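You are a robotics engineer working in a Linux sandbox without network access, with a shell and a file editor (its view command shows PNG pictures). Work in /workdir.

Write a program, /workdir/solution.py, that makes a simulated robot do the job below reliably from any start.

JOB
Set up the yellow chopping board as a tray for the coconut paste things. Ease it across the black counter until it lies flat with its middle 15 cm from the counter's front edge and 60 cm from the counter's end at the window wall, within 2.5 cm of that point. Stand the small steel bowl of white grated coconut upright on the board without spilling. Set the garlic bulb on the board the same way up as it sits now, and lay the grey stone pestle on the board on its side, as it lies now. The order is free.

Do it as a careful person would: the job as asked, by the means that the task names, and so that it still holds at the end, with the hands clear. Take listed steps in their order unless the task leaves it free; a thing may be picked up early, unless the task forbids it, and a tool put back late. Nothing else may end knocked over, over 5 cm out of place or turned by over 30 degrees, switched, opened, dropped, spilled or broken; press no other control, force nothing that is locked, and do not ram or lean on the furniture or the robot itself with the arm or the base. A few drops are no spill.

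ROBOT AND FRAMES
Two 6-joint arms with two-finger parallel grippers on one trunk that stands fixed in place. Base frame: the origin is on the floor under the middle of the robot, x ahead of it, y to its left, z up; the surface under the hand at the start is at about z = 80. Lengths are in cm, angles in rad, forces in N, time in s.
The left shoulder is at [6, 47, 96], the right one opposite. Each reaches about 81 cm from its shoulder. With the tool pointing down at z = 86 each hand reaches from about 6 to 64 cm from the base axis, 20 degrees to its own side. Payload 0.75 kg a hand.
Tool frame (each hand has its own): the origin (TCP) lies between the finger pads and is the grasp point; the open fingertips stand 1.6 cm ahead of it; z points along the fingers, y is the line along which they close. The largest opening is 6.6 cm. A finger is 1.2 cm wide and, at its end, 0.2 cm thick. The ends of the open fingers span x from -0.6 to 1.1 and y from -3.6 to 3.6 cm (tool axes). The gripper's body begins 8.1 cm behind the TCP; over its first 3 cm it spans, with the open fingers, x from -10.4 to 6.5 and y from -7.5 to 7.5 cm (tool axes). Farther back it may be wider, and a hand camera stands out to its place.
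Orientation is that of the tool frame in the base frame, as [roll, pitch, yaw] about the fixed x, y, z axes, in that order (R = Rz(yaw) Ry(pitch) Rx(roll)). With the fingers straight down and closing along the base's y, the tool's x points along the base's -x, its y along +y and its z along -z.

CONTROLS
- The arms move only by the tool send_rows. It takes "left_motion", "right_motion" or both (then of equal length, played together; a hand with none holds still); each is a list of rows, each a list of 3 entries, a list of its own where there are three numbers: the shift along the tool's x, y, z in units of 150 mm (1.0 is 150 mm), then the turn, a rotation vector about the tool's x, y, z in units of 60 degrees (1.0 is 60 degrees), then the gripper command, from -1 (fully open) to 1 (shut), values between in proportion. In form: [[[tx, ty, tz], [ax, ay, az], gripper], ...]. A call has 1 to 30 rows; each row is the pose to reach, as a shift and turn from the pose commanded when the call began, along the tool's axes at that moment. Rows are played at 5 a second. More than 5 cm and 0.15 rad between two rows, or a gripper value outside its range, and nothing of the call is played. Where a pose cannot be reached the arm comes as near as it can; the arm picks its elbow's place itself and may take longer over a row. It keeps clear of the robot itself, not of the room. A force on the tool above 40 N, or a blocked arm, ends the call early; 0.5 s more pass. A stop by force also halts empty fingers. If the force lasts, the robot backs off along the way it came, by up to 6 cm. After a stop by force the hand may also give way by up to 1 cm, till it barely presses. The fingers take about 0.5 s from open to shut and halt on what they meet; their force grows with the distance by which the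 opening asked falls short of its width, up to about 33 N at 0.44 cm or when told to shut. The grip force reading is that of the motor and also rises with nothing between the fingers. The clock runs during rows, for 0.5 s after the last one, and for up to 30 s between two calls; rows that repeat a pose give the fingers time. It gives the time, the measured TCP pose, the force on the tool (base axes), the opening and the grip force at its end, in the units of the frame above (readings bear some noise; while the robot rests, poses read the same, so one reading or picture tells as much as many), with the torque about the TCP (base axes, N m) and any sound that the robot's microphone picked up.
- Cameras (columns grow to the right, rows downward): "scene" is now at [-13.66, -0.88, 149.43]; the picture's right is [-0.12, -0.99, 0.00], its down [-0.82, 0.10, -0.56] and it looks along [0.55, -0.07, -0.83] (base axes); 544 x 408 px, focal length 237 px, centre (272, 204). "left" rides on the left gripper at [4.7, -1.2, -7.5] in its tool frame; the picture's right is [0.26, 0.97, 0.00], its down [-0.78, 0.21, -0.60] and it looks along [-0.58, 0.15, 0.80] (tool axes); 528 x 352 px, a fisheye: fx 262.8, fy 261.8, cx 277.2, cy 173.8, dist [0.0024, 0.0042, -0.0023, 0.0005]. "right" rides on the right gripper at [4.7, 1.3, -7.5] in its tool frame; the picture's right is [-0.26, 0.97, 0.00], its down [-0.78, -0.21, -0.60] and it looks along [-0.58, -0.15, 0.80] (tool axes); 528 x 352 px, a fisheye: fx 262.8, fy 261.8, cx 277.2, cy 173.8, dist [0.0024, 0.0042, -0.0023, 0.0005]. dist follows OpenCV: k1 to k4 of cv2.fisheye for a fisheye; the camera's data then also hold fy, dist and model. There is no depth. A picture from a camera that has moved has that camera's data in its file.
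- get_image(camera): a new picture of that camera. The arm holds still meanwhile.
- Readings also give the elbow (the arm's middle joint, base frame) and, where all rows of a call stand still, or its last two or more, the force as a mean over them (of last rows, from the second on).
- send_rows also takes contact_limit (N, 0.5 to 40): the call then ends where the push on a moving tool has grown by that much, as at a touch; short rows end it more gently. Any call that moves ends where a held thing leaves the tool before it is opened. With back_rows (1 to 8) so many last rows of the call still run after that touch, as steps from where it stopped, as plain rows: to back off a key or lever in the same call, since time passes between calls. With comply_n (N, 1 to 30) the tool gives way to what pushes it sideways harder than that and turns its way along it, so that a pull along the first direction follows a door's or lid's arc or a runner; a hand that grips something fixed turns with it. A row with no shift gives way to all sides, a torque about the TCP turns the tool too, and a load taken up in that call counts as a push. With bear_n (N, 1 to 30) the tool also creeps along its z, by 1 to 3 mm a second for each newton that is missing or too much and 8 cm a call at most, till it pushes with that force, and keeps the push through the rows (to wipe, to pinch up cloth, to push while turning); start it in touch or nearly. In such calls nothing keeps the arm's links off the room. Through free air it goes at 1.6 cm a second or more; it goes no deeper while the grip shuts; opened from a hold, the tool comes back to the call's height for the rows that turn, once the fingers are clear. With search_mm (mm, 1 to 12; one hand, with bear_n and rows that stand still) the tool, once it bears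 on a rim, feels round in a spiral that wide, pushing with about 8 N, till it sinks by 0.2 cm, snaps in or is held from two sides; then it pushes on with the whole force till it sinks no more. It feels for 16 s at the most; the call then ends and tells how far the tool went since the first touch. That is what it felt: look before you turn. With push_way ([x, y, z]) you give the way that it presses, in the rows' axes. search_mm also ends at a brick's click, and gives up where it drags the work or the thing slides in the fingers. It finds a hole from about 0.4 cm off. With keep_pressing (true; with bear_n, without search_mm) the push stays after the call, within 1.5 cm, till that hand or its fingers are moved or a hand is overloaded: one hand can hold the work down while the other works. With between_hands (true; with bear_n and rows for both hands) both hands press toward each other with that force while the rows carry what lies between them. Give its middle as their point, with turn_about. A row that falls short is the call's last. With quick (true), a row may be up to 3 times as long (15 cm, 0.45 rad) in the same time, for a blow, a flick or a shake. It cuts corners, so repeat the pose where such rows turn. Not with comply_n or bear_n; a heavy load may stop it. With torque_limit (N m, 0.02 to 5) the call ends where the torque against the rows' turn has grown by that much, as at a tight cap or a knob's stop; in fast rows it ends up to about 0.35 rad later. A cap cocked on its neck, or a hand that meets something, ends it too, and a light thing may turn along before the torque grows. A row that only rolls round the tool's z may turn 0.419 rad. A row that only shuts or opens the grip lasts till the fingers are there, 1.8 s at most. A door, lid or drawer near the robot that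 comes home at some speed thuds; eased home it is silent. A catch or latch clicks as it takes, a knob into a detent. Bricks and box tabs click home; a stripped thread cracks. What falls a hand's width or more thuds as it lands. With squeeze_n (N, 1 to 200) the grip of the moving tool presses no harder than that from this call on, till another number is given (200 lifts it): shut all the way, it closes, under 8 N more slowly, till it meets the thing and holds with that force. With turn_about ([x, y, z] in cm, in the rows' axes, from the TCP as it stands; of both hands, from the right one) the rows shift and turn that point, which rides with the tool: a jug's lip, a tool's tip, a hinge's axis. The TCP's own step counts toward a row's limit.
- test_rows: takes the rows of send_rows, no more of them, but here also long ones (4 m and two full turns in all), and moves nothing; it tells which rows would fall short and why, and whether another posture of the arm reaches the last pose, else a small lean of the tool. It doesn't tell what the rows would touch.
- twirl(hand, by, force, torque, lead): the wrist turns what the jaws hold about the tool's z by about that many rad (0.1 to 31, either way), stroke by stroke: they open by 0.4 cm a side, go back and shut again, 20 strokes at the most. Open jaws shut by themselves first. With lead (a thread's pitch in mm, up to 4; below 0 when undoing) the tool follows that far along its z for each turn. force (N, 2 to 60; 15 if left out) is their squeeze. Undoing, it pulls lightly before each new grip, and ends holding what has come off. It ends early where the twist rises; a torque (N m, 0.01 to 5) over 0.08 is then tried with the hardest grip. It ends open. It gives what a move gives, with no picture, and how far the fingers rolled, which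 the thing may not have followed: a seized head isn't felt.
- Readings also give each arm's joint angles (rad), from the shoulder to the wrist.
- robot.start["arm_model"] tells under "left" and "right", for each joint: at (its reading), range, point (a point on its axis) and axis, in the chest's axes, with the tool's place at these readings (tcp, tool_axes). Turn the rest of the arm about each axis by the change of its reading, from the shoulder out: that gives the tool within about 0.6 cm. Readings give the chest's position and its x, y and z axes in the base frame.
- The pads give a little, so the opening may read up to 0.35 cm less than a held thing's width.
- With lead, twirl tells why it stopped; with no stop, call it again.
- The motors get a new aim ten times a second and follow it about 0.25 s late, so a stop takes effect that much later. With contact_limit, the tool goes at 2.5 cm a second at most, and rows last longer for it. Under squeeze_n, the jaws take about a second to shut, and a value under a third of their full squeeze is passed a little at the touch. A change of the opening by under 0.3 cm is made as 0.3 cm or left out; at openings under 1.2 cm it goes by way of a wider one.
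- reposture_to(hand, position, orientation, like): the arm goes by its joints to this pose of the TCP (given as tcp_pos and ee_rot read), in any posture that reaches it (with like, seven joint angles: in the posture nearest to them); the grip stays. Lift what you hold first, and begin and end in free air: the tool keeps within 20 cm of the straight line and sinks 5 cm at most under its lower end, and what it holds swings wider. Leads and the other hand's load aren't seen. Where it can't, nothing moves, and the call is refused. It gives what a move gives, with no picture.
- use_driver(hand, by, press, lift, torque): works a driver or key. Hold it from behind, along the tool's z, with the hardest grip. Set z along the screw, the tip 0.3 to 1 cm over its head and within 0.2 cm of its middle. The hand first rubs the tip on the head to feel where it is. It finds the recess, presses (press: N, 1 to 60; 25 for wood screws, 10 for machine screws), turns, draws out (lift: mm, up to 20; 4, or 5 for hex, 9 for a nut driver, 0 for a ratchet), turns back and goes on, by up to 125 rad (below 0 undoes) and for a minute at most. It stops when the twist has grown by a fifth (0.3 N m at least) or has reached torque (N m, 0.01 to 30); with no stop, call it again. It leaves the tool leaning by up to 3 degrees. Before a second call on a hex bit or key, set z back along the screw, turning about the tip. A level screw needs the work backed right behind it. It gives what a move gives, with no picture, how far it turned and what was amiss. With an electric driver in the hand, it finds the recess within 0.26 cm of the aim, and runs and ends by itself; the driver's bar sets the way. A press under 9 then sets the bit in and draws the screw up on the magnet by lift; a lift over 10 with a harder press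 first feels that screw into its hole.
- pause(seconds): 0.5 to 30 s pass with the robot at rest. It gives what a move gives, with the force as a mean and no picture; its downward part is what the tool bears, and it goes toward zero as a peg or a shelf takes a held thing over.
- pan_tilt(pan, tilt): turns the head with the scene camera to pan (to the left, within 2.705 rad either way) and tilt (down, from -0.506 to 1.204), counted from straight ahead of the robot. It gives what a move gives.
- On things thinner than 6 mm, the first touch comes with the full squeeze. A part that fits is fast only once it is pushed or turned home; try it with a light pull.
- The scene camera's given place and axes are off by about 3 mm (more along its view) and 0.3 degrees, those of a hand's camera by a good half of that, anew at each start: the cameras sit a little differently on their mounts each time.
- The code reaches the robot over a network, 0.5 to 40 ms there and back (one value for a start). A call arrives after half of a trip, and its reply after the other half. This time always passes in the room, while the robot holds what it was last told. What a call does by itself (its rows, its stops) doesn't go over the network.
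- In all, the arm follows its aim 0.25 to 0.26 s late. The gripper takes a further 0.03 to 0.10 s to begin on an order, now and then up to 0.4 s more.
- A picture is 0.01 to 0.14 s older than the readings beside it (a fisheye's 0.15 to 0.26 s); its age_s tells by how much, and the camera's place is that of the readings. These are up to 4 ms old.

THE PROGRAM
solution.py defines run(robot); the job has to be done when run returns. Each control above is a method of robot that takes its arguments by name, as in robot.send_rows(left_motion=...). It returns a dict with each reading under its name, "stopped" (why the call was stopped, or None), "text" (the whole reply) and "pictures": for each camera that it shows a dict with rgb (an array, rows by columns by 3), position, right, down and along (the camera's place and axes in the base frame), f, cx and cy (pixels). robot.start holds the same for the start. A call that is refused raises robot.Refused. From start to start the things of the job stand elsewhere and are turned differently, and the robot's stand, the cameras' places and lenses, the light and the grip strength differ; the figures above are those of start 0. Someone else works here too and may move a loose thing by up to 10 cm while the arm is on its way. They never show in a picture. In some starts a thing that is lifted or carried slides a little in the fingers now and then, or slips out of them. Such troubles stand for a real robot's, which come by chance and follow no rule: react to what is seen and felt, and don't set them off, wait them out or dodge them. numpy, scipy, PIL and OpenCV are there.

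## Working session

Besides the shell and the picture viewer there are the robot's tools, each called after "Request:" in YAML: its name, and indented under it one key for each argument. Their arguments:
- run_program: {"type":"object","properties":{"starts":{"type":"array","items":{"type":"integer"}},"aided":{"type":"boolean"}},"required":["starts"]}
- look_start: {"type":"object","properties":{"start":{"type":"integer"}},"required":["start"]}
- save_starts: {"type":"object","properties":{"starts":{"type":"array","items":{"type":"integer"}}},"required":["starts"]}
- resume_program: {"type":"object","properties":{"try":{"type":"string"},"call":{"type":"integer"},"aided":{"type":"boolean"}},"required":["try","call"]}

Start 0 reads:
time: 0.0
left_tcp_pos: [37.56, 18.29, 99.38]
left_ee_rot: [3.136, -0.01, 3.14]
left_ft_force: [0.3, 0.1, 0.5]
left_torque: [-0.05, -0.04, -0.01]
left_gripper_width: 6.59
left_finger_force: 0.0
left_joint angles: [0.737, 0.25, 0.0, 1.463, 0.003, 1.44, 0.733]
left_elbow: [15.8, 38.1, 123.6]
right_tcp_pos: [33.08, -12.71, 104.98]
right_ee_rot: [-3.133, -0.007, -3.141]
right_ft_force: [-0.3, -0.3, -0.1]
right_torque: [0.02, -0.06, -0.02]
right_gripper_width: 6.59
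right_finger_force: 0.0
right_joint angles: [0.902, 0.278, 0.0, 1.234, 0.0, 1.641, 0.902]
right_elbow: [14.71, -36.0, 123.2]
chest position: [-0.02, -0.0, 96.0]
chest axes: [[1.0, 0.0, 0.0], [0.0, 1.0, 0.0], [0.0, 0.0, 1.0]]
head pan, tilt: [-0.124, 0.979]
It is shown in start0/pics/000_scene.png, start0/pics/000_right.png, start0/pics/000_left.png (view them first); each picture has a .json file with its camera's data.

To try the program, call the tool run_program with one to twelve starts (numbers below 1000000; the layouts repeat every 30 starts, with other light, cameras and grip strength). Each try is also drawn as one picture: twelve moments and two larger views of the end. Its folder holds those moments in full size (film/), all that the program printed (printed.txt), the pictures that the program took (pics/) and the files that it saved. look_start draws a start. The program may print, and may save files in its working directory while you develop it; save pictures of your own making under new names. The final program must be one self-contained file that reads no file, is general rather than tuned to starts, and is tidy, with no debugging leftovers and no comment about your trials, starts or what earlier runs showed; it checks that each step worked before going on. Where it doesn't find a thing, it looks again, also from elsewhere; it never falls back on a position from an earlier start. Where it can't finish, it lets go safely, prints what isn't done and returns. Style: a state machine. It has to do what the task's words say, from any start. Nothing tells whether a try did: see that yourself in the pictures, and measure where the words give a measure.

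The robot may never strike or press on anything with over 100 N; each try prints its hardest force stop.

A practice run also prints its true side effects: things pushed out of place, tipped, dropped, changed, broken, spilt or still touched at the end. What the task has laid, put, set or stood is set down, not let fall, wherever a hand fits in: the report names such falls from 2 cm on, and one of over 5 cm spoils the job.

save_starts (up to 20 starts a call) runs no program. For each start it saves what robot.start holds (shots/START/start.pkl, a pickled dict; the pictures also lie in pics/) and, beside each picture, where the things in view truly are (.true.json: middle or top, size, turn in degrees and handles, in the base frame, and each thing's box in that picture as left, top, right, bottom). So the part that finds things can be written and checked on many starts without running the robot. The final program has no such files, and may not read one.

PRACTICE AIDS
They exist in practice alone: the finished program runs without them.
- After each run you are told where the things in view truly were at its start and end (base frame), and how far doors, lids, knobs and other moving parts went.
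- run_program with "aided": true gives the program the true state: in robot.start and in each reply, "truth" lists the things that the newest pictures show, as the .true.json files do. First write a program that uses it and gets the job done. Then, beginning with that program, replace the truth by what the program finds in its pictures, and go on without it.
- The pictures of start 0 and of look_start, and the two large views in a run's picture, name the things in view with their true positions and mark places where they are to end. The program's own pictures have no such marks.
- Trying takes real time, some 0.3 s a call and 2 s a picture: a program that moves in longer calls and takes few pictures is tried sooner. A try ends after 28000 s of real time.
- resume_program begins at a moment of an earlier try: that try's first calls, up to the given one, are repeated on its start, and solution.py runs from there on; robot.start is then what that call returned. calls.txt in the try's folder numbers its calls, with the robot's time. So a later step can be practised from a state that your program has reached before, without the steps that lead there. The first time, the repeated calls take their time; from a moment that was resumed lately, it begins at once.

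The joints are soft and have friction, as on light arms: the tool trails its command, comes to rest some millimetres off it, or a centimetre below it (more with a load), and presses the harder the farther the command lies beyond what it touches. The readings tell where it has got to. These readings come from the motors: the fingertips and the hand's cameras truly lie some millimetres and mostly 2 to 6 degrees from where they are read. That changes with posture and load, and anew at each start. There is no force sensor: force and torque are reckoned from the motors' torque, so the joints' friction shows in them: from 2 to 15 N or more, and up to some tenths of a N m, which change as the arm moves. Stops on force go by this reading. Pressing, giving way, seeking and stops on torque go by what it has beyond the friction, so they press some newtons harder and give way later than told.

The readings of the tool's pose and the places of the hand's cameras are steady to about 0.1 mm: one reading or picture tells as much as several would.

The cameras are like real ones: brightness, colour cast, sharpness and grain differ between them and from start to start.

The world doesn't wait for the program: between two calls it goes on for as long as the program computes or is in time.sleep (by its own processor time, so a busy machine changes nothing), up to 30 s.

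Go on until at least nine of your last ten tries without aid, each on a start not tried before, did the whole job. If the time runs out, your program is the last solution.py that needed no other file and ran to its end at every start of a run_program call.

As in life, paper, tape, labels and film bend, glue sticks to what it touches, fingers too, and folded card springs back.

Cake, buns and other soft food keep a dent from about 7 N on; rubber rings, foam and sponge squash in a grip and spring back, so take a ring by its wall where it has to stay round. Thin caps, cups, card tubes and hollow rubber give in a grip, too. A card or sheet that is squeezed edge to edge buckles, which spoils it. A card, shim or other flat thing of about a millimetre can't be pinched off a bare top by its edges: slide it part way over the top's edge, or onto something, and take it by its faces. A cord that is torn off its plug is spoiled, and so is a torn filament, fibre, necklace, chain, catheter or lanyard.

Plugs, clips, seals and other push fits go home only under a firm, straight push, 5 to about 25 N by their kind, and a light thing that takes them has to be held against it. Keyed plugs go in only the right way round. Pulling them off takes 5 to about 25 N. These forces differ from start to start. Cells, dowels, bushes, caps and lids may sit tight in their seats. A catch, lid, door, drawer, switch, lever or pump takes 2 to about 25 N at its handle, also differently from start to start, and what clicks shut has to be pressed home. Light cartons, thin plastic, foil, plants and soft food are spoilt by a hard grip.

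```bash
cd /workdir; ls -laR . | head -50; cat start0/pics/*.json; nproc; free -g; python3 -c "import cv2, scipy, numpy; print(cv2.__version__, scipy.__version__, numpy.__version__)"
```

```text
.:
total 16
drwxr-xr-x  4 agent agent 4096 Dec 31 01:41 .
drwxr-xr-x 22 root  root  4096 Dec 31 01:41 ..
drwxr-xr-x  2 agent agent 4096 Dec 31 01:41 pics
drwxr-xr-x  3 agent agent 4096 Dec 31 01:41 start0

./pics:
total 8
drwxr-xr-x 2 agent agent 4096 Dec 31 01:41 .
drwxr-xr-x 4 agent agent 4096 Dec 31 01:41 ..

./start0:
total 12
drwxr-xr-x 3 agent agent 4096 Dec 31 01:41 .
drwxr-xr-x 4 agent agent 4096 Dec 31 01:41 ..
drwxr-xr-x 2 agent agent 4096 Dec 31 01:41 pics

./start0/pics:
total 892
drwxr-xr-x 2 agent agent   4096 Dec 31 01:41 .
drwxr-xr-x 3 agent agent   4096 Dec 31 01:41 ..
-rw-r--r-- 1 agent agent    271 Jan  1  1970 000_left.json
-rw-r--r-- 1 agent agent 250605 Jan  1  1970 000_left.png
-rw-r--r-- 1 agent agent    275 Jan  1  1970 000_right.json
-rw-r--r-- 1 agent agent 280712 Jan  1  1970 000_right.png
-rw-r--r-- 1 agent agent    196 Jan  1  1970 000_scene.json
-rw-r--r-- 1 agent agent 356131 Jan  1  1970 000_scene.png
{"position": [33.02, 17.06, 106.86], "right": [-0.2546, 0.967, 0.0075], "down": [0.7809, 0.2011, 0.5914], "along": [0.5705, 0.1564, -0.8064], "f": 262.8, "cx": 277.2, "cy": 173.8, "fy": 261.8, "dist": [0.0024, 0.0042, -0.0023, 0.0005], "model": "fisheye", "age_s": 0.208}{"position": [28.39, -11.49, 112.52], "right": [0.2557, 0.9667, -0.0092], "down": [0.7787, -0.2003, 0.5944], "along": [0.5728, -0.1591, -0.8041], "f": 262.8, "cx": 277.2, "cy": 173.8, "fy": 261.8, "dist": [0.0024, 0.0042, -0.0023, 0.0005], "model": "fisheye", "age_s": 0.184}{"position": [-13.66, -0.88, 149.43], "right": [-0.1232, -0.9924, 0.0], "down": [-0.8236, 0.1023, -0.5578], "along":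 [0.5536, -0.0687, -0.83], "f": 236.6, "cx": 272.0, "cy": 204.0, "age_s": 0.043}2
               total        used        free      shared  buff/cache   available
Mem:               3           0           3           0           0           3
Swap:              0           0           0
4.12.0 1.16.1 2.3.5
```

View /workdir/start0/pics/000_scene.png

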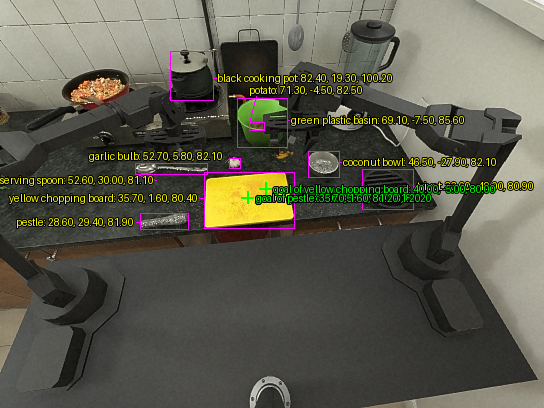

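View /workdir/start0/pics/000_right.png

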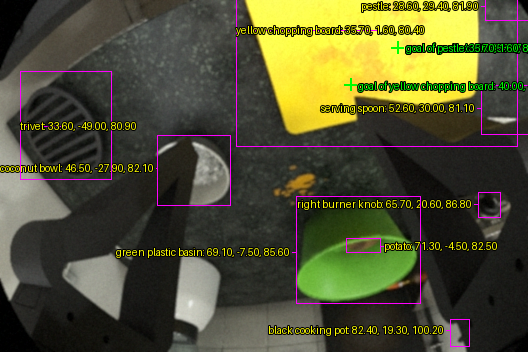

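View /workdir/start0/pics/000_left.png

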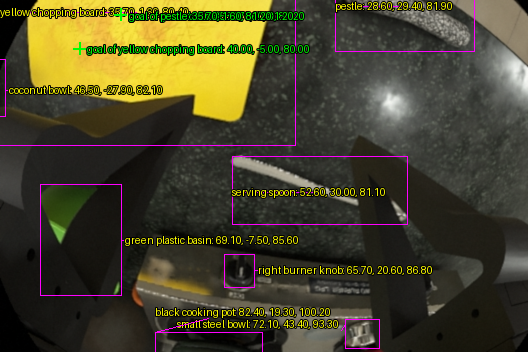

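Request:
save_starts:
  starts: [0,1,2,3,4,5,6,7,8,9,10,11,12,13,14,15,16,17,18,19]

```text
shots/0: start.pkl, pics/000_scene.true.json, pics/000_right.true.json, pics/000_left.true.json
shots/1: start.pkl, pics/000_scene.true.json, pics/000_right.true.json, pics/000_left.true.json
shots/2: start.pkl, pics/000_scene.true.json, pics/000_right.true.json, pics/000_left.true.json
shots/3: start.pkl, pics/000_scene.true.json, pics/000_right.true.json, pics/000_left.true.json
shots/4: start.pkl, pics/000_scene.true.json, pics/000_right.true.json, pics/000_left.true.json
shots/5: start.pkl, pics/000_scene.true.json, pics/000_right.true.json, pics/000_left.true.json
shots/6: start.pkl, pics/000_scene.true.json, pics/000_right.true.json, pics/000_left.true.json
shots/7: start.pkl, pics/000_scene.true.json, pics/000_right.true.json, pics/000_left.true.json
shots/8: start.pkl, pics/000_scene.true.json, pics/000_right.true.json, pics/000_left.true.json
shots/9: start.pkl, pics/000_scene.true.json, pics/000_right.true.json, pics/000_left.true.json
shots/10: start.pkl, pics/000_scene.true.json, pics/000_right.true.json, pics/000_left.true.json
shots/11: start.pkl, pics/000_scene.true.json, pics/000_right.true.json, pics/000_left.true.json
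shots/12: start.pkl, pics/000_scene.true.json, pics/000_right.true.json, pics/000_left.true.json
shots/13: start.pkl, pics/000_scene.true.json, pics/000_right.true.json, pics/000_left.true.json
shots/14: start.pkl, pics/000_scene.true.json, pics/000_right.true.json, pics/000_left.true.json
shots/15: start.pkl, pics/000_scene.true.json, pics/000_right.true.json, pics/000_left.true.json
shots/16: start.pkl, pics/000_scene.true.json, pics/000_right.true.json, pics/000_left.true.json
shots/17: start.pkl, pics/000_scene.true.json, pics/000_right.true.json, pics/000_left.true.json
shots/18: start.pkl, pics/000_scene.true.json, pics/000_right.true.json, pics/000_left.true.json
shots/19: start.pkl, pics/000_scene.true.json, pics/000_right.true.json, pics/000_left.true.json
```

Request:
look_start:
  start: 1

```text
time: 0.0
left_tcp_pos: [37.39, 18.8, 102.72]
left_ee_rot: [3.133, -0.007, 3.14]
left_ft_force: [0.0, 0.4, -0.5]
left_torque: [-0.07, -0.04, 0.04]
left_gripper_width: 6.6
left_finger_force: 0.1
left_joint angles: [0.731, 0.223, 0.0, 1.389, 0.0, 1.541, 0.73]
left_elbow: [15.29, 38.71, 123.91]
right_tcp_pos: [33.4, -11.66, 99.3]
right_ee_rot: [-3.133, -0.007, -3.14]
right_ft_force: [0.1, -0.3, -0.8]
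right_torque: [0.02, 0.0, 0.01]
right_gripper_width: 6.6
right_finger_force: 0.1
right_joint angles: [0.911, 0.323, 0.0, 1.358, 0.0, 1.473, 0.908]
right_elbow: [15.31, -35.0, 122.59]
chest position: [0.01, -0.01, 95.99]
chest axes: [[1.0, -0.0002, 0.0], [0.0002, 1.0, 0.0], [0.0, 0.0, 1.0]]
head pan, tilt: [0.202, 0.923]
pictures: runs/002_start1/pics/000_scene.png, runs/002_start1/pics/000_right.png, runs/002_start1/pics/000_left.png
```

```bash
cd /workdir; ls -R shots/0 runs; cat shots/0/pics/000_scene.true.json; echo; python3 -c "
import pickle
d=pickle.load(open('shots/0/start.pkl','rb'))
for k,v in d.items():
    if k=='pictures':
        for c,p in v.items(): print(c,{a:(b if a!='rgb' else b.shape) for a,b in p.items()})
    else: print(k,repr(v))
"
```

```text
runs:
002_start1

runs/002_start1:
pics

runs/002_start1/pics:
000_left.json
000_left.png
000_right.json
000_right.png
000_scene.json
000_scene.png

shots/0:
pics
start.pkl

shots/0/pics:
000_left.json
000_left.png
000_left.true.json
000_right.json
000_right.png
000_right.true.json
000_scene.json
000_scene.png
000_scene.true.json
{"time_s": 0.0, "things": [{"name": "yellow chopping board", "centre": [35.7, 1.6, 80.4], "size": [21.0, 30.0, 0.9], "yaw": 0.0, "tilt": 0, "foot_top_z": [80.0, 80.9], "box": [204, 172, 294, 228]}, {"name": "counter front strip", "top": [38.0, 40.0, 80.0], "size": [116.0, 22.0], "yaw": -90.0}, {"name": "coconut bowl", "centre": [46.5, -27.9, 82.1], "size": [11.0, 10.7, 4.2], "yaw": 18.0, "tilt": 0, "foot_top_z": [80.0, 84.2], "box": [308, 151, 339, 177]}, {"name": "garlic bulb", "centre": [52.7, 5.8, 82.1], "size": [4.5, 4.5, 4.1], "yaw": -44.0, "tilt": 0, "foot_top_z": [80.0, 84.1], "box": [229, 158, 240, 168]}, {"name": "pestle", "centre": [28.6, 29.4, 81.9], "size": [15.1, 3.9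, 3.9], "yaw": -87.0, "tilt": 0, "foot_top_z": [80.0, 83.9], "handles": [[28.5, 32.4, 81.6]], "box": [140, 213, 188, 229]}, {"name": "serving spoon", "centre": [52.6, 30.0, 81.1], "size": [26.8, 5.7, 2.1], "yaw": 86.0, "tilt": 0, "foot_top_z": [80.0, 82.2], "handles": [[52.4, 26.3, 81.0]], "box": [135, 163, 207, 174]}, {"name": "right burner knob", "centre": [65.7, 20.6, 86.8], "handles": [[64.6, 20.6, 86.8]], "moves": "turns", "axis": [-1.0, 0.0, 0.0], "pivot": [66.7, 20.6, 86.8], "now": 0.0, "shut_open": [0.0, 180.0]}, {"name": "green plastic basin", "centre": [69.1, -7.5, 85.6], "size": [20.8, 20.3, 11.2], "yaw": -90.0, "tilt": 0, "foot_top_z": [80.0, 91.2], "box": [237, 98, 287, 147]}, {"name": "small steel bowl", "centre": [72.1, 43.4, 93.3], "size": [6.9, 6.7, 3.0], "yaw": -90.0, "tilt": 1, "foot_top_z": [91.7, 94.8]}, {"name": "trivet", "centre": [33.6, -49.0, 80.9], "size": [18.0, 18.0, 1.8], "yaw": -90.0, "tilt": 0, "foot_top_z": [80.0, 81.8], "box": [362, 169, 413, 209]}, {"name": "potato", "centre": [71.3, -4.5, 82.5], "size": [7.3, 5.3, 4.2], "yaw": -70.0, "tilt": 0, "foot_top_z": [80.4, 84.6], "box": [249, 122, 264, 130]}, {"name": "black cooking pot", "centre": [82.4, 19.3, 100.2], "size": [23.0, 15.6, 11.2], "yaw": -20.0, "tilt": 0, "foot_top_z": [94.6, 105.8], "handles": [[72.4, 22.9, 104.5], [92.4, 15.7, 104.5]], "box": [170, 51, 213, 100]}]}
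stopped None
text 'time: 0.0\nleft_tcp_pos: [37.56, 18.29, 99.38]\nleft_ee_rot: [3.136, -0.01, 3.14]\nleft_ft_force: [0.3, 0.1, 0.5]\nleft_torque: [-0.05, -0.04, -0.01]\nleft_gripper_width: 6.59\nleft_finger_force: 0.0\nleft_joint angles: [0.737, 0.25, 0.0, 1.463, 0.003, 1.44, 0.733]\nleft_elbow: [15.8, 38.1, 123.6]\nright_tcp_pos: [33.08, -12.71, 104.98]\nright_ee_rot: [-3.133, -0.007, -3.141]\nright_ft_force: [-0.3, -0.3, -0.1]\nright_torque: [0.02, -0.06, -0.02]\nright_gripper_width: 6.59\nright_finger_force: 0.0\nright_joint angles: [0.902, 0.278, 0.0, 1.234, 0.0, 1.641, 0.902]\nright_elbow: [14.71, -36.0, 123.2]\nchest position: [-0.02, -0.0, 96.0]\nchest axes: [[1.0, 0.0, 0.0], [0.0, 1.0, 0.0], [0.0, 0.0, 1.0]]\nhead pan, tilt: [-0.124, 0.979]'
time 0.0
left_tcp_pos [37.56, 18.29, 99.38]
left_ee_rot [3.136, -0.01, 3.14]
left_ft_force [0.3, 0.1, 0.5]
left_torque [-0.05, -0.04, -0.01]
left_gripper_width 6.59
left_finger_force 0.0
left_joint angles [0.737, 0.25, 0.0, 1.463, 0.003, 1.44, 0.733]
left_elbow [15.8, 38.1, 123.6]
right_tcp_pos [33.08, -12.71, 104.98]
right_ee_rot [-3.133, -0.007, -3.141]
right_ft_force [-0.3, -0.3, -0.1]
right_torque [0.02, -0.06, -0.02]
right_gripper_width 6.59
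right_finger_force 0.0
right_joint angles [0.902, 0.278, 0.0, 1.234, 0.0, 1.641, 0.902]
right_elbow [14.71, -36.0, 123.2]
chest position [-0.02, -0.0, 96.0]
chest axes [[1.0, 0.0, 0.0], [0.0, 1.0, 0.0], [0.0, 0.0, 1.0]]
head pan, tilt [-0.124, 0.979]
scene {'position': array([-13.66,  -0.88, 149.43]), 'right': array([-0.1232, -0.9924,  0.    ]), 'down': array([-0.8236,  0.1023, -0.5578]), 'along': array([ 0.5536, -0.0687, -0.83  ]), 'f': 236.6, 'cx': 272.0, 'cy': 204.0, 'age_s': 0.043, 'rgb': (408, 544, 3)}
right {'position': array([ 28.39, -11.49, 112.52]), 'right': array([ 0.2557,  0.9667, -0.0092]), 'down': array([ 0.7787, -0.2003,  0.5944]), 'along': array([ 0.5728, -0.1591, -0.8041]), 'f': 262.8, 'cx': 277.2, 'cy': 173.8, 'fy': 261.8, 'dist': array([ 0.0024,  0.0042, -0.0023,  0.0005]), 'model': 'fisheye', 'age_s': 0.184, 'rgb': (352, 528, 3)}
left {'position': array([ 33.02,  17.06, 106.86]), 'right': array([-0.2546,  0.967 ,  0.0075]), 'down': array([0.7809, 0.2011, 0.5914]), 'along': array([ 0.5705,  0.1564, -0.8064]), 'f': 262.8, 'cx': 277.2, 'cy': 173.8, 'fy': 261.8, 'dist': array([ 0.0024,  0.0042, -0.0023,  0.0005]), 'model': 'fisheye', 'age_s': 0.208, 'rgb': (352, 528, 3)}
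arm_model {'left': {'at': [0.73635, 0.24976, 0.0, 1.46346, 0.00332, 1.43972, 0.73339], 'range': [[-3.05433, 3.05433], [-1.81514, 1.22173], [0.0, 0.0], [0.03491, 3.10669], [-3.05433, 3.05433], [-1.8326, 2.19911], [-3.05433, 3.05433]], 'point': [[6.0, 47.0, -4.81], [6.0, 47.0, 0.0], [6.0, 47.0, 0.0], [15.77, 38.15, 27.6], [30.44, 24.85, 24.76], [37.77, 18.2, 23.34], [37.66, 18.26, 12.87]], 'axis': [[0.0, 0.0, -1.0], [0.6716, 0.7409, 0.0], [0.0, 0.0, 0.0], [0.6716, 0.7409, 0.0], [-0.7335, 0.6648, 0.1419], [0.6712, 0.7413, -0.0033], [0.0105, -0.0051, 0.9999]], 'slides': [False, False, False, False, False, False, False], 'tcp': [37.57, 18.3, 3.37], 'tool_axes': [[-1.0, 0.0017, 0.0097], [0.0018, 1.0, 0.0051], [-0.0097, 0.0051, -0.9999]]}, 'right': {'at': [0.90234, 0.27821, 0.0, 1.23465, 0.00052, 1.64009, 0.90164], 'range': [[-3.05433, 3.05433], [-1.81514, 1.22173], [0.0, 0.0], [0.03491, 3.10669], [-3.05433, 3.05433], [-1.8326, 2.19911], [-3.05433, 3.05433]], 'point': [[6.0, -47.0, -4.8], [6.0, -47.0, 0.0], [6.0, -47.0, 0.0], [14.66, -36.04, 27.21], [27.03, -20.37, 28.37], [33.22, -12.53, 28.95], [33.14, -12.62, 18.47]], 'axis': [[0.0, 0.0, 1.0], [-0.7848, 0.6197, 0.0], [0.0, 0.0, 0.0], [-0.7848, 0.6197, 0.0], [0.6187, 0.7835, 0.0579], [-0.7848, 0.6197, 0.0005], [-0.0074, -0.0086, -0.9999]], 'slides': [False, False, False, False, False, False, False], 'tcp': [33.08, -12.71, 8.97], 'tool_axes': [[-1.0, 0.0001, 0.0066], [0.0, 1.0, -0.0086], [-0.0066, -0.0086, -0.9999]]}}
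```

```bash
cd /workdir; mkdir -p dev; python3 -c "
import cv2,numpy as np
for g in range(0,20,4):
    ims=[]
    for s in range(g,g+4):
        im=cv2.imread(f'shots/{s}/pics/000_scene.png')
        im=cv2.resize(im,None,fx=1.7,fy=1.7,interpolation=cv2.INTER_CUBIC)
        cv2.putText(im,str(s),(10,30),0,1,(0,0,255),2)
        ims.append(im)
    cv2.imwrite(f'dev/m{g}.png',np.vstack([np.hstack(ims[:2]),np.hstack(ims[2:])]))
"
```

```text
(no output)
```

View /workdir/dev/m0.png

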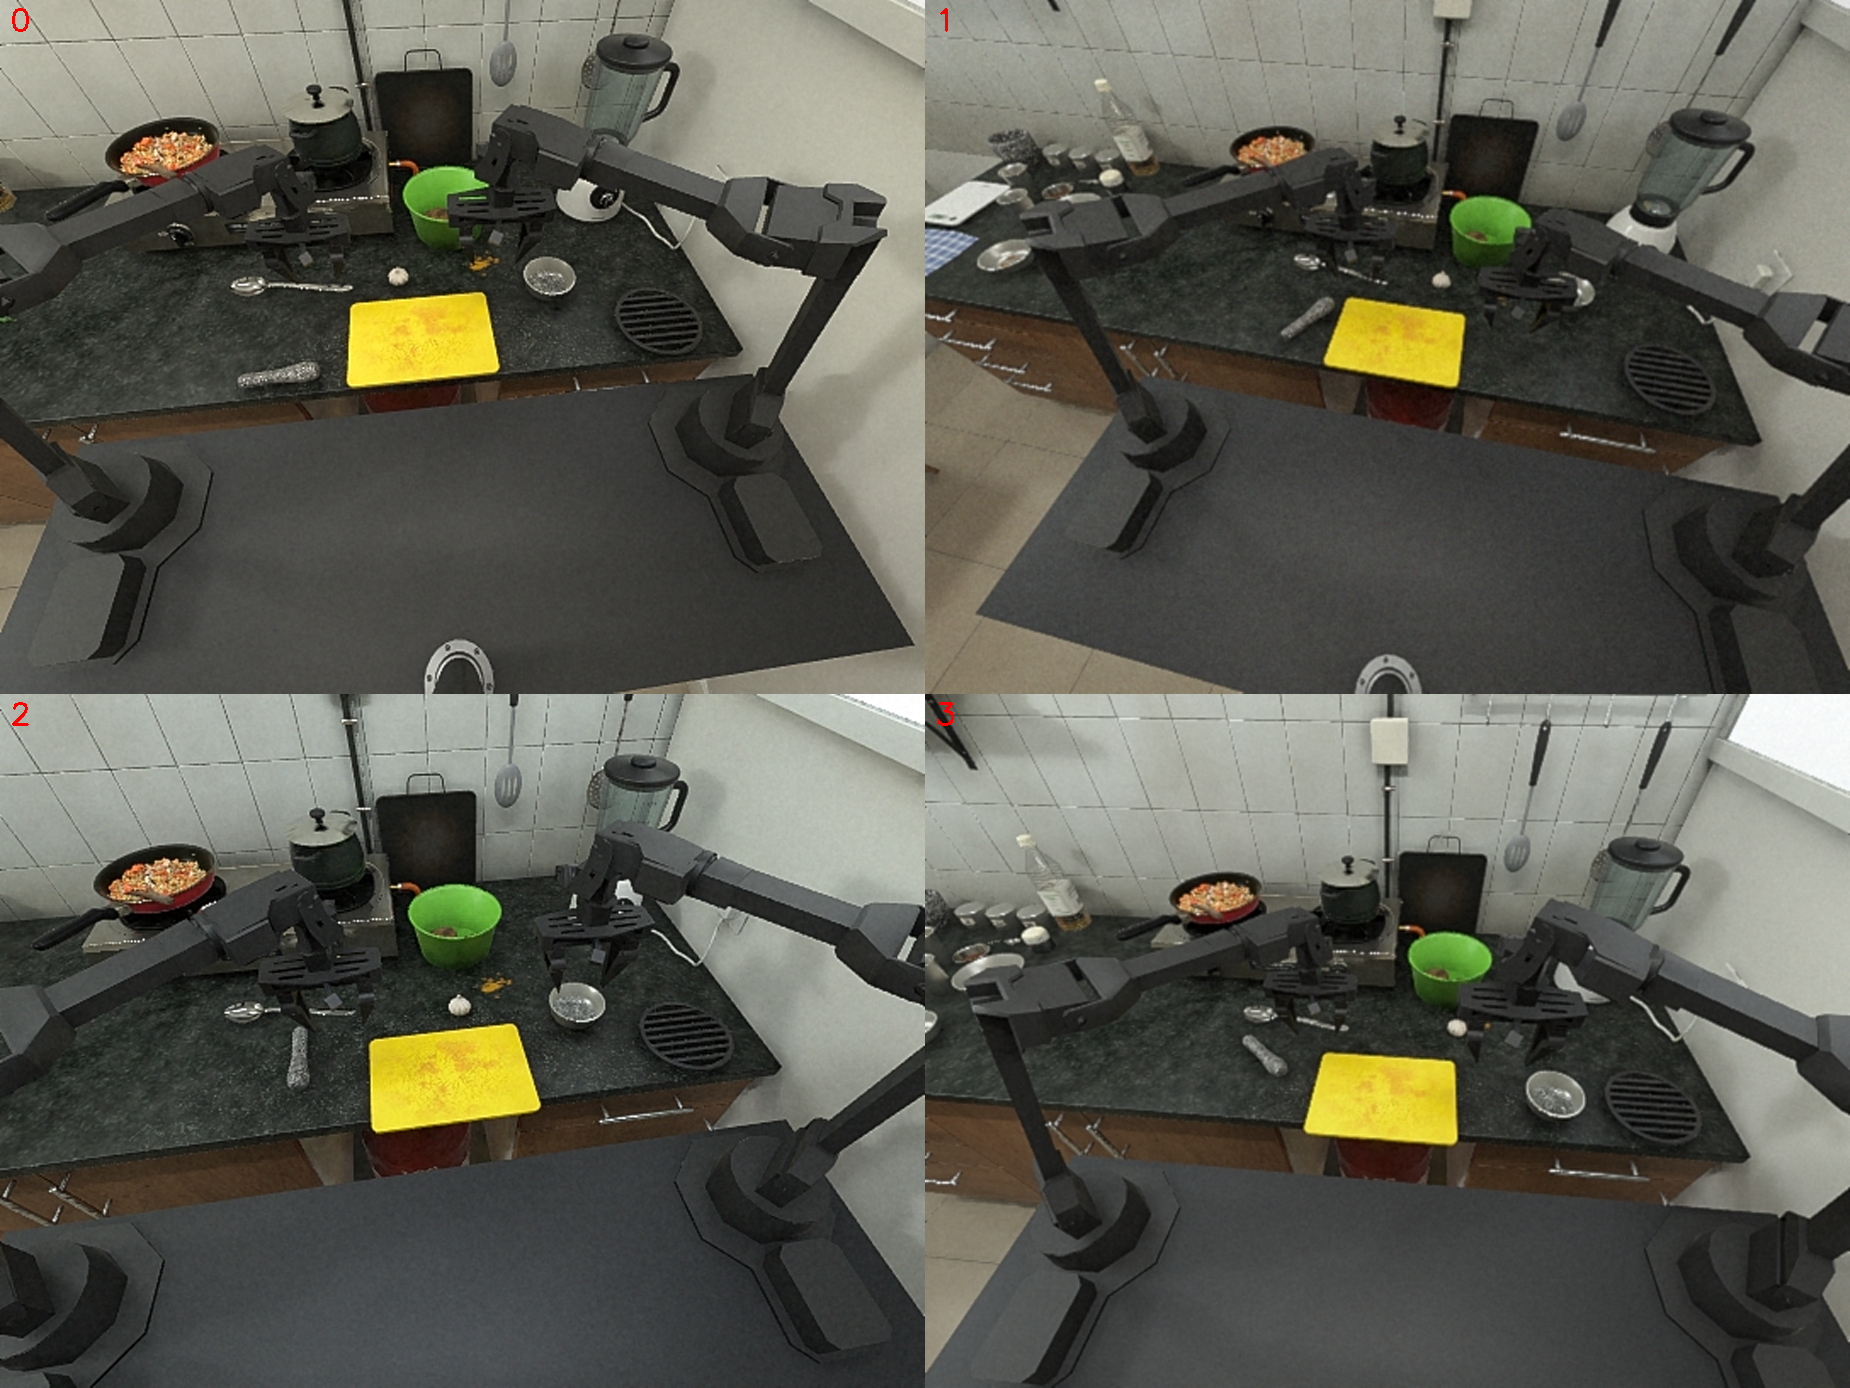

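```bash
cd /workdir; python3 -c "
import json,pickle
for s in range(20):
    th={}
    for c in ['scene','left','right']:
        for t in json.load(open(f'shots/{s}/pics/000_{c}.true.json'))['things']: th[t['name']]=t
    d=pickle.load(open(f'shots/{s}/start.pkl','rb'))
    p=d['pictures']['scene']
    print('---',s,'cam',p['position'],p['f'],p['cx'],p['cy'],d['head pan, tilt'], d['chest position'], d['left_tcp_pos'],d['right_tcp_pos'])
    for n in ['counter front strip','yellow chopping board','coconut bowl','garlic bulb','pestle','serving spoon','trivet','green plastic basin']:
        t=th.get(n)
        if t: print('   ',n[:12].ljust(12),t.get('centre',t.get('top')),t['size'],t['yaw'],t.get('handles',''))
    print('   others',[n for n in th if n not in ['counter front strip','yellow chopping board','coconut bowl','garlic bulb','pestle','serving spoon','trivet','green plastic basin']])
"
```

```text
--- 0 cam [-13.66  -0.88 149.43] 236.6 272.0 204.0 [-0.124, 0.979] [-0.02, -0.0, 96.0] [37.56, 18.29, 99.38] [33.08, -12.71, 104.98]
    counter fron [38.0, 40.0, 80.0] [116.0, 22.0] -90.0 
    yellow chopp [35.7, 1.6, 80.4] [21.0, 30.0, 0.9] 0.0 
    coconut bowl [46.5, -27.9, 82.1] [11.0, 10.7, 4.2] 18.0 
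    garlic bulb  [52.7, 5.8, 82.1] [4.5, 4.5, 4.1] -44.0 
    pestle       [28.6, 29.4, 81.9] [15.1, 3.9, 3.9] -87.0 [[28.5, 32.4, 81.6]]
    serving spoo [52.6, 30.0, 81.1] [26.8, 5.7, 2.1] 86.0 [[52.4, 26.3, 81.0]]
    trivet       [33.6, -49.0, 80.9] [18.0, 18.0, 1.8] -90.0 
    green plasti [69.1, -7.5, 85.6] [20.8, 20.3, 11.2] -90.0 
   others ['right burner knob', 'small steel bowl', 'potato', 'black cooking pot']
--- 1 cam [-13.43   1.5  149.83] 220.6 272.0 204.0 [0.202, 0.923] [0.01, -0.01, 95.99] [37.39, 18.8, 102.72] [33.4, -11.66, 99.3]
    counter fron [43.0, 40.0, 80.0] [116.0, 22.0] -90.0 
    yellow chopp [40.2, 10.3, 80.4] [21.0, 30.0, 0.9] 0.0 
    coconut bowl [61.9, -29.3, 82.1] [11.0, 10.7, 4.2] -61.0 
    garlic bulb  [61.0, 2.5, 82.1] [4.5, 4.5, 4.1] 146.0 
    pestle       [41.1, 32.4, 81.9] [15.1, 3.9, 3.9] -31.0 [[38.6, 34.0, 81.6]]
    serving spoo [60.1, 30.0, 81.1] [26.8, 5.7, 2.1] 86.0 [[59.9, 26.2, 81.0]]
    trivet       [41.1, -49.0, 80.9] [18.0, 18.0, 1.8] -90.0 
   others ['right burner knob']
--- 2 cam [-13.07  -1.14 150.23] 267.5 272.0 204.0 [-0.148, 0.871] [-0.01, -0.01, 95.99] [33.84, 10.55, 102.81] [33.37, -25.26, 105.65]
    counter fron [43.0, 35.0, 80.0] [116.0, 22.0] -90.0 
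    yellow chopp [37.8, -6.2, 80.4] [21.0, 30.0, 0.9] 0.0 
    coconut bowl [49.4, -34.1, 82.1] [11.0, 10.7, 4.2] -7.0 
    garlic bulb  [54.4, -10.4, 82.1] [4.5, 4.5, 4.1] 159.0 
    pestle       [45.2, 22.1, 81.9] [15.1, 3.9, 3.9] -177.0 [[48.2, 22.2, 81.6]]
    serving spoo [58.6, 25.0, 81.1] [26.8, 5.7, 2.1] 86.0 [[58.4, 21.2, 81.0]]
    trivet       [39.6, -54.0, 80.9] [18.0, 18.0, 1.8] -90.0 
   others ['right burner knob']
--- 3 cam [-12.73   0.7  150.68] 239.6 272.0 204.0 [0.087, 0.812] [0.0, -0.01, 95.99] [38.02, 17.49, 99.38] [26.12, -12.6, 108.84]
    counter fron [43.0, 40.0, 80.0] [116.0, 22.0] -90.0 
    yellow chopp [37.9, 5.8, 80.4] [21.0, 30.0, 0.9] 0.0 
    coconut bowl [38.8, -28.8, 82.1] [11.0, 10.7, 4.2] -145.0 
    garlic bulb  [58.9, -10.0, 82.1] [4.5, 4.5, 4.1] 97.0 
    pestle       [45.8, 34.0, 81.9] [15.1, 3.9, 3.9] -130.0 [[47.7, 36.3, 81.6]]
    serving spoo [58.5, 30.0, 81.1] [26.8, 5.7, 2.1] 86.0 [[58.3, 26.3, 81.0]]
   others ['right burner knob']
--- 4 cam [-13.31  -0.4  149.8 ] 222.0 272.0 204.0 [-0.054, 0.927] [-0.01, 0.0, 96.0] [36.27, 20.86, 103.58] [33.59, -11.13, 102.36]
    counter fron [43.0, 40.0, 80.0] [116.0, 22.0] -90.0 
    yellow chopp [38.6, 10.2, 80.4] [21.0, 30.0, 0.9] 0.0 
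    coconut bowl [58.5, -29.8, 82.1] [11.0, 10.7, 4.2] 115.0 
    garlic bulb  [57.6, 6.7, 82.1] [4.5, 4.5, 4.1] -152.0 
    pestle       [44.8, 34.2, 81.9] [15.1, 3.9, 3.9] -124.0 [[46.5, 36.7, 81.6]]
    serving spoo [58.9, 30.0, 81.1] [26.8, 5.7, 2.1] 86.0 [[58.7, 26.3, 81.0]]
    trivet       [39.9, -49.0, 80.9] [18.0, 18.0, 1.8] -90.0 
   others ['right burner knob']
--- 5 cam [-12.29  -0.74 151.51] 203.2 272.0 204.0 [-0.089, 0.712] [0.01, 0.01, 96.0] [28.47, 5.57, 106.77] [31.29, -16.69, 111.07]
    counter fron [38.0, 40.0, 80.0] [116.0, 22.0] -90.0 
    yellow chopp [33.7, -12.5, 80.4] [21.0, 30.0, 0.9] 0.0 
    coconut bowl [55.8, -27.6, 82.1] [11.0, 10.7, 4.2] 78.0 
    garlic bulb  [53.1, -11.9, 82.1] [4.5, 4.5, 4.1] -180.0 
    pestle       [30.3, 24.3, 81.9] [15.1, 3.9, 3.9] 134.0 [[32.4, 22.1, 81.6]]
    trivet       [35.7, -49.0, 80.9] [18.0, 18.0, 1.8] -90.0 
   others ['right burner knob']
--- 6 cam [-12.92  -1.14 150.47] 231.2 272.0 204.0 [-0.147, 0.84] [-0.01, -0.01, 96.0] [34.3, 8.81, 102.95] [35.23, -22.47, 105.6]
    counter fron [38.0, 40.0, 80.0] [116.0, 22.0] -90.0 
    yellow chopp [34.8, -1.0, 80.4] [21.0, 30.0, 0.9] 0.0 
    coconut bowl [40.8, -30.4, 82.1] [11.0, 10.7, 4.2] -149.0 
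    garlic bulb  [53.9, -7.3, 82.1] [4.5, 4.5, 4.1] 144.0 
    pestle       [33.7, 27.3, 81.9] [15.1, 3.9, 3.9] -90.0 [[33.7, 30.3, 81.6]]
    serving spoo [54.6, 30.0, 81.1] [26.8, 5.7, 2.1] 86.0 [[54.4, 26.2, 81.0]]
    trivet       [35.6, -49.0, 80.9] [18.0, 18.0, 1.8] -90.0 
    green plasti [71.1, -7.5, 85.6] [20.8, 20.3, 11.2] -90.0 
   others ['right burner knob']
--- 7 cam [-14.04   0.27 148.96] 232.8 272.0 204.0 [0.04, 1.047] [-0.01, 0.02, 96.0] [26.15, 12.65, 109.2] [34.38, -8.36, 99.26]
    counter fron [38.0, 40.0, 80.0] [116.0, 22.0] -90.0 
    yellow chopp [33.8, 3.3, 80.4] [21.0, 30.0, 0.9] 0.0 
    coconut bowl [43.6, -31.0, 82.1] [11.0, 10.7, 4.2] -103.0 
    garlic bulb  [55.4, 10.4, 82.1] [4.5, 4.5, 4.1] 115.0 
    pestle       [35.5, 38.3, 81.9] [15.1, 3.9, 3.9] -116.0 [[36.8, 41.0, 81.6]]
    trivet       [35.2, -49.0, 80.9] [18.0, 18.0, 1.8] -90.0 
    green plasti [70.7, -7.5, 85.6] [20.8, 20.3, 11.2] -90.0 
   others ['potato', 'right burner knob']
--- 8 cam [-12.63   0.92 150.89] 250.3 272.0 204.0 [0.113, 0.787] [0.01, 0.0, 95.99] [26.89, 10.9, 107.58] [34.17, -9.09, 99.27]
    counter fron [38.0, 40.0, 80.0] [116.0, 22.0] -90.0 
    yellow chopp [32.7, 2.7, 80.4] [21.0, 30.0, 0.9] 0.0 
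    coconut bowl [33.3, -30.5, 82.1] [11.0, 10.7, 4.2] 83.0 
    garlic bulb  [54.9, 11.2, 82.1] [4.5, 4.5, 4.1] 163.0 
    pestle       [37.9, 34.7, 81.9] [15.1, 3.9, 3.9] 44.0 [[35.7, 32.6, 81.6]]
    trivet       [36.2, -49.0, 80.9] [18.0, 18.0, 1.8] -90.0 
    green plasti [71.7, -7.5, 85.6] [20.8, 20.3, 11.2] -90.0 
   others ['potato', 'right burner knob']
--- 9 cam [-13.46  -0.73 149.64] 275.0 272.0 204.0 [-0.101, 0.949] [0.0, 0.01, 96.01] [34.56, 7.59, 99.28] [31.57, -16.03, 109.66]
    counter fron [38.0, 35.0, 80.0] [116.0, 22.0] -90.0 
    yellow chopp [33.0, -9.4, 80.4] [21.0, 30.0, 0.9] 0.0 
    coconut bowl [38.5, -36.6, 82.1] [11.0, 10.7, 4.2] 113.0 
    garlic bulb  [47.8, 4.1, 82.1] [4.5, 4.5, 4.1] 81.0 
    pestle       [42.0, 22.7, 81.9] [15.1, 3.9, 3.9] 152.0 [[44.6, 21.2, 81.6]]
    serving spoo [54.8, 25.0, 81.1] [26.8, 5.7, 2.1] 86.0 [[54.6, 21.2, 81.0]]
    green plasti [71.3, -12.5, 85.6] [20.8, 20.3, 11.2] -90.0 
   others ['right burner knob']
--- 10 cam [-12.81   0.2  150.5 ] 266.5 272.0 204.0 [0.026, 0.836] [0.01, -0.01, 96.0] [30.8, 17.54, 110.07] [33.8, -10.4, 104.44]
    counter fron [43.0, 40.0, 80.0] [116.0, 22.0] -90.0 
    yellow chopp [39.7, -1.6, 80.4] [21.0, 30.0, 0.9] 0.0 
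    coconut bowl [35.6, -28.8, 82.1] [11.0, 10.7, 4.2] 166.0 
    garlic bulb  [67.7, 10.0, 82.1] [4.5, 4.5, 4.1] 61.0 
    pestle       [40.3, 30.2, 81.9] [15.1, 3.9, 3.9] -33.0 [[37.8, 31.9, 81.6]]
   others []
--- 11 cam [-14.47   0.75 148.58] 203.5 272.0 204.0 [0.119, 1.105] [-0.0, -0.01, 95.99] [33.93, 10.12, 99.23] [33.45, -11.59, 99.31]
    counter fron [38.0, 40.0, 80.0] [116.0, 22.0] -90.0 
    yellow chopp [34.8, 2.8, 80.4] [21.0, 30.0, 0.9] 0.0 
    coconut bowl [39.1, -30.9, 82.1] [11.0, 10.7, 4.2] 7.0 
    garlic bulb  [52.6, -0.4, 82.1] [4.5, 4.5, 4.1] -145.0 
    pestle       [42.9, 30.4, 81.9] [15.1, 3.9, 3.9] -80.0 [[42.4, 33.3, 81.6]]
    serving spoo [52.7, 30.0, 81.1] [26.8, 5.7, 2.1] 86.0 [[52.5, 26.2, 81.0]]
    trivet       [33.7, -49.0, 80.9] [18.0, 18.0, 1.8] -90.0 
    green plasti [69.2, -7.5, 85.6] [20.8, 20.3, 11.2] -90.0 
   others ['right burner knob', 'potato']
--- 12 cam [-13.27  -0.57 149.87] 276.5 272.0 204.0 [-0.075, 0.918] [0.0, 0.0, 95.99] [27.14, 10.27, 107.7] [27.3, -9.75, 107.76]
    counter fron [33.0, 40.0, 80.0] [116.0, 22.0] -90.0 
    yellow chopp [30.3, 6.0, 80.4] [21.0, 30.0, 0.9] 0.0 
    coconut bowl [32.0, -29.5, 82.1] [11.0, 10.7, 4.2] 141.0 
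    garlic bulb  [50.9, -5.6, 82.1] [4.5, 4.5, 4.1] -119.0 
    pestle       [33.6, 30.3, 81.9] [15.1, 3.9, 3.9] 26.0 [[30.9, 29.0, 81.6]]
    serving spoo [50.0, 30.0, 81.1] [26.8, 5.7, 2.1] 86.0 [[49.8, 26.3, 81.0]]
   others ['right burner knob']
--- 13 cam [-13.3   -0.79 149.85] 233.7 272.0 204.0 [-0.106, 0.92] [-0.01, 0.01, 96.0] [33.99, 10.01, 99.25] [30.91, -17.19, 105.72]
    counter fron [38.0, 35.0, 80.0] [116.0, 22.0] -90.0 
    yellow chopp [39.3, 1.4, 80.4] [21.0, 30.0, 0.9] 0.0 
    coconut bowl [55.9, -39.4, 82.1] [11.0, 10.7, 4.2] 53.0 
    garlic bulb  [58.9, 4.8, 82.1] [4.5, 4.5, 4.1] -140.0 
    pestle       [32.1, 27.4, 81.9] [15.1, 3.9, 3.9] 118.0 [[33.5, 24.7, 81.6]]
    serving spoo [57.0, 25.0, 81.1] [26.8, 5.7, 2.1] 86.0 [[56.8, 21.2, 81.0]]
    trivet       [38.0, -54.0, 80.9] [18.0, 18.0, 1.8] -90.0 
   others ['right burner knob']
--- 14 cam [-13.94   0.48 149.08] 226.8 272.0 204.0 [0.07, 1.03] [-0.01, -0.0, 96.0] [31.55, 16.16, 105.13] [27.48, -9.39, 106.07]
    counter fron [38.0, 40.0, 80.0] [116.0, 22.0] -90.0 
    yellow chopp [37.3, 0.9, 80.4] [21.0, 30.0, 0.9] 0.0 
    coconut bowl [54.1, -33.9, 82.1] [11.0, 10.7, 4.2] 156.0 
    garlic bulb  [54.1, 1.5, 82.1] [4.5, 4.5, 4.1] -159.0 
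    pestle       [44.5, 36.3, 81.9] [15.1, 3.9, 3.9] -112.0 [[45.7, 39.0, 81.6]]
    serving spoo [54.2, 30.0, 81.1] [26.8, 5.7, 2.1] 86.0 [[54.0, 26.2, 81.0]]
   others ['right burner knob']
--- 15 cam [-13.4   -0.39 149.68] 243.2 272.0 204.0 [-0.054, 0.944] [0.01, 0.01, 96.0] [26.82, 11.11, 106.59] [26.29, -12.31, 109.28]
    counter fron [38.0, 40.0, 80.0] [116.0, 22.0] -90.0 
    yellow chopp [33.6, 4.9, 80.4] [21.0, 30.0, 0.9] 0.0 
    coconut bowl [35.3, -29.3, 82.1] [11.0, 10.7, 4.2] -118.0 
    garlic bulb  [49.2, 5.1, 82.1] [4.5, 4.5, 4.1] -129.0 
    pestle       [41.6, 31.2, 81.9] [15.1, 3.9, 3.9] -157.0 [[44.4, 32.3, 81.6]]
    serving spoo [54.7, 30.0, 81.1] [26.8, 5.7, 2.1] 86.0 [[54.5, 26.2, 81.0]]
   others ['right burner knob']
--- 16 cam [-1.2250e+01 -8.0000e-02  1.5151e+02] 207.9 272.0 204.0 [-0.01, 0.712] [0.01, -0.01, 95.98] [32.36, 14.49, 103.1] [42.2, -25.97, 102.36]
    counter fron [38.0, 35.0, 80.0] [116.0, 22.0] -90.0 
    yellow chopp [38.2, 0.2, 80.4] [21.0, 30.0, 0.9] 0.0 
    coconut bowl [34.3, -34.2, 82.1] [11.0, 10.7, 4.2] -38.0 
    garlic bulb  [56.3, 5.4, 82.1] [4.5, 4.5, 4.1] -165.0 
    pestle       [31.9, 28.2, 81.9] [15.1, 3.9, 3.9] -43.0 [[29.7, 30.3, 81.6]]
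    serving spoo [53.8, 25.0, 81.1] [26.8, 5.7, 2.1] 86.0 [[53.6, 21.2, 81.0]]
    trivet       [34.8, -54.0, 80.9] [18.0, 18.0, 1.8] -90.0 
    green plasti [70.3, -12.5, 85.6] [20.8, 20.3, 11.2] -90.0 
   others ['right burner knob', 'blender speed dial', 'potato', 'grocery cupboard drawer', 'blender jug', 'blender lid', 'blender', 'blender plug']
--- 17 cam [-13.8   -0.62 149.24] 239.8 272.0 204.0 [-0.091, 1.007] [0.0, -0.0, 95.99] [33.6, 11.09, 104.74] [27.26, -9.91, 105.95]
    counter fron [38.0, 40.0, 80.0] [116.0, 22.0] -90.0 
    yellow chopp [33.1, 11.2, 80.4] [21.0, 30.0, 0.9] 0.0 
    coconut bowl [49.4, -34.3, 82.1] [11.0, 10.7, 4.2] -1.0 
    garlic bulb  [51.0, -7.2, 82.1] [4.5, 4.5, 4.1] 163.0 
    pestle       [30.7, 34.9, 81.9] [15.1, 3.9, 3.9] 150.0 [[33.3, 33.4, 81.6]]
    serving spoo [52.4, 30.0, 81.1] [26.8, 5.7, 2.1] 86.0 [[52.2, 26.2, 81.0]]
   others ['right burner knob']
--- 18 cam [-13.47   0.9  149.66] 210.0 272.0 204.0 [0.126, 0.946] [0.01, 0.01, 95.98] [38.06, 17.36, 99.35] [32.47, -14.06, 106.36]
    counter fron [43.0, 40.0, 80.0] [116.0, 22.0] -90.0 
    yellow chopp [39.8, 2.9, 80.4] [21.0, 30.0, 0.9] 0.0 
    coconut bowl [58.8, -29.9, 82.1] [11.0, 10.7, 4.2] 115.0 
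    garlic bulb  [57.2, -5.4, 82.1] [4.5, 4.5, 4.1] -9.0 
    pestle       [46.1, 30.5, 81.9] [15.1, 3.9, 3.9] 113.0 [[47.2, 27.7, 81.6]]
    serving spoo [57.8, 30.0, 81.1] [26.8, 5.7, 2.1] 86.0 [[57.6, 26.3, 81.0]]
    trivet       [38.8, -49.0, 80.9] [18.0, 18.0, 1.8] -90.0 
   others ['right burner knob']
--- 19 cam [-12.47  -0.25 151.1 ] 257.2 272.0 204.0 [-0.03, 0.763] [0.0, -0.01, 96.0] [33.59, 11.18, 99.31] [27.41, -9.48, 105.85]
    counter fron [38.0, 40.0, 80.0] [116.0, 22.0] -90.0 
    yellow chopp [37.3, 1.9, 80.4] [21.0, 30.0, 0.9] 0.0 
    coconut bowl [50.2, -31.7, 82.1] [11.0, 10.7, 4.2] 173.0 
    garlic bulb  [60.0, 10.2, 82.1] [4.5, 4.5, 4.1] 23.0 
    pestle       [30.4, 22.9, 81.9] [15.1, 3.9, 3.9] 12.0 [[27.5, 22.3, 81.5]]
    serving spoo [53.8, 30.0, 81.1] [26.8, 5.7, 2.1] 86.0 [[53.6, 26.3, 81.0]]
    green plasti [70.3, -7.5, 85.6] [20.8, 20.3, 11.2] -90.0 
   others ['right burner knob']
```

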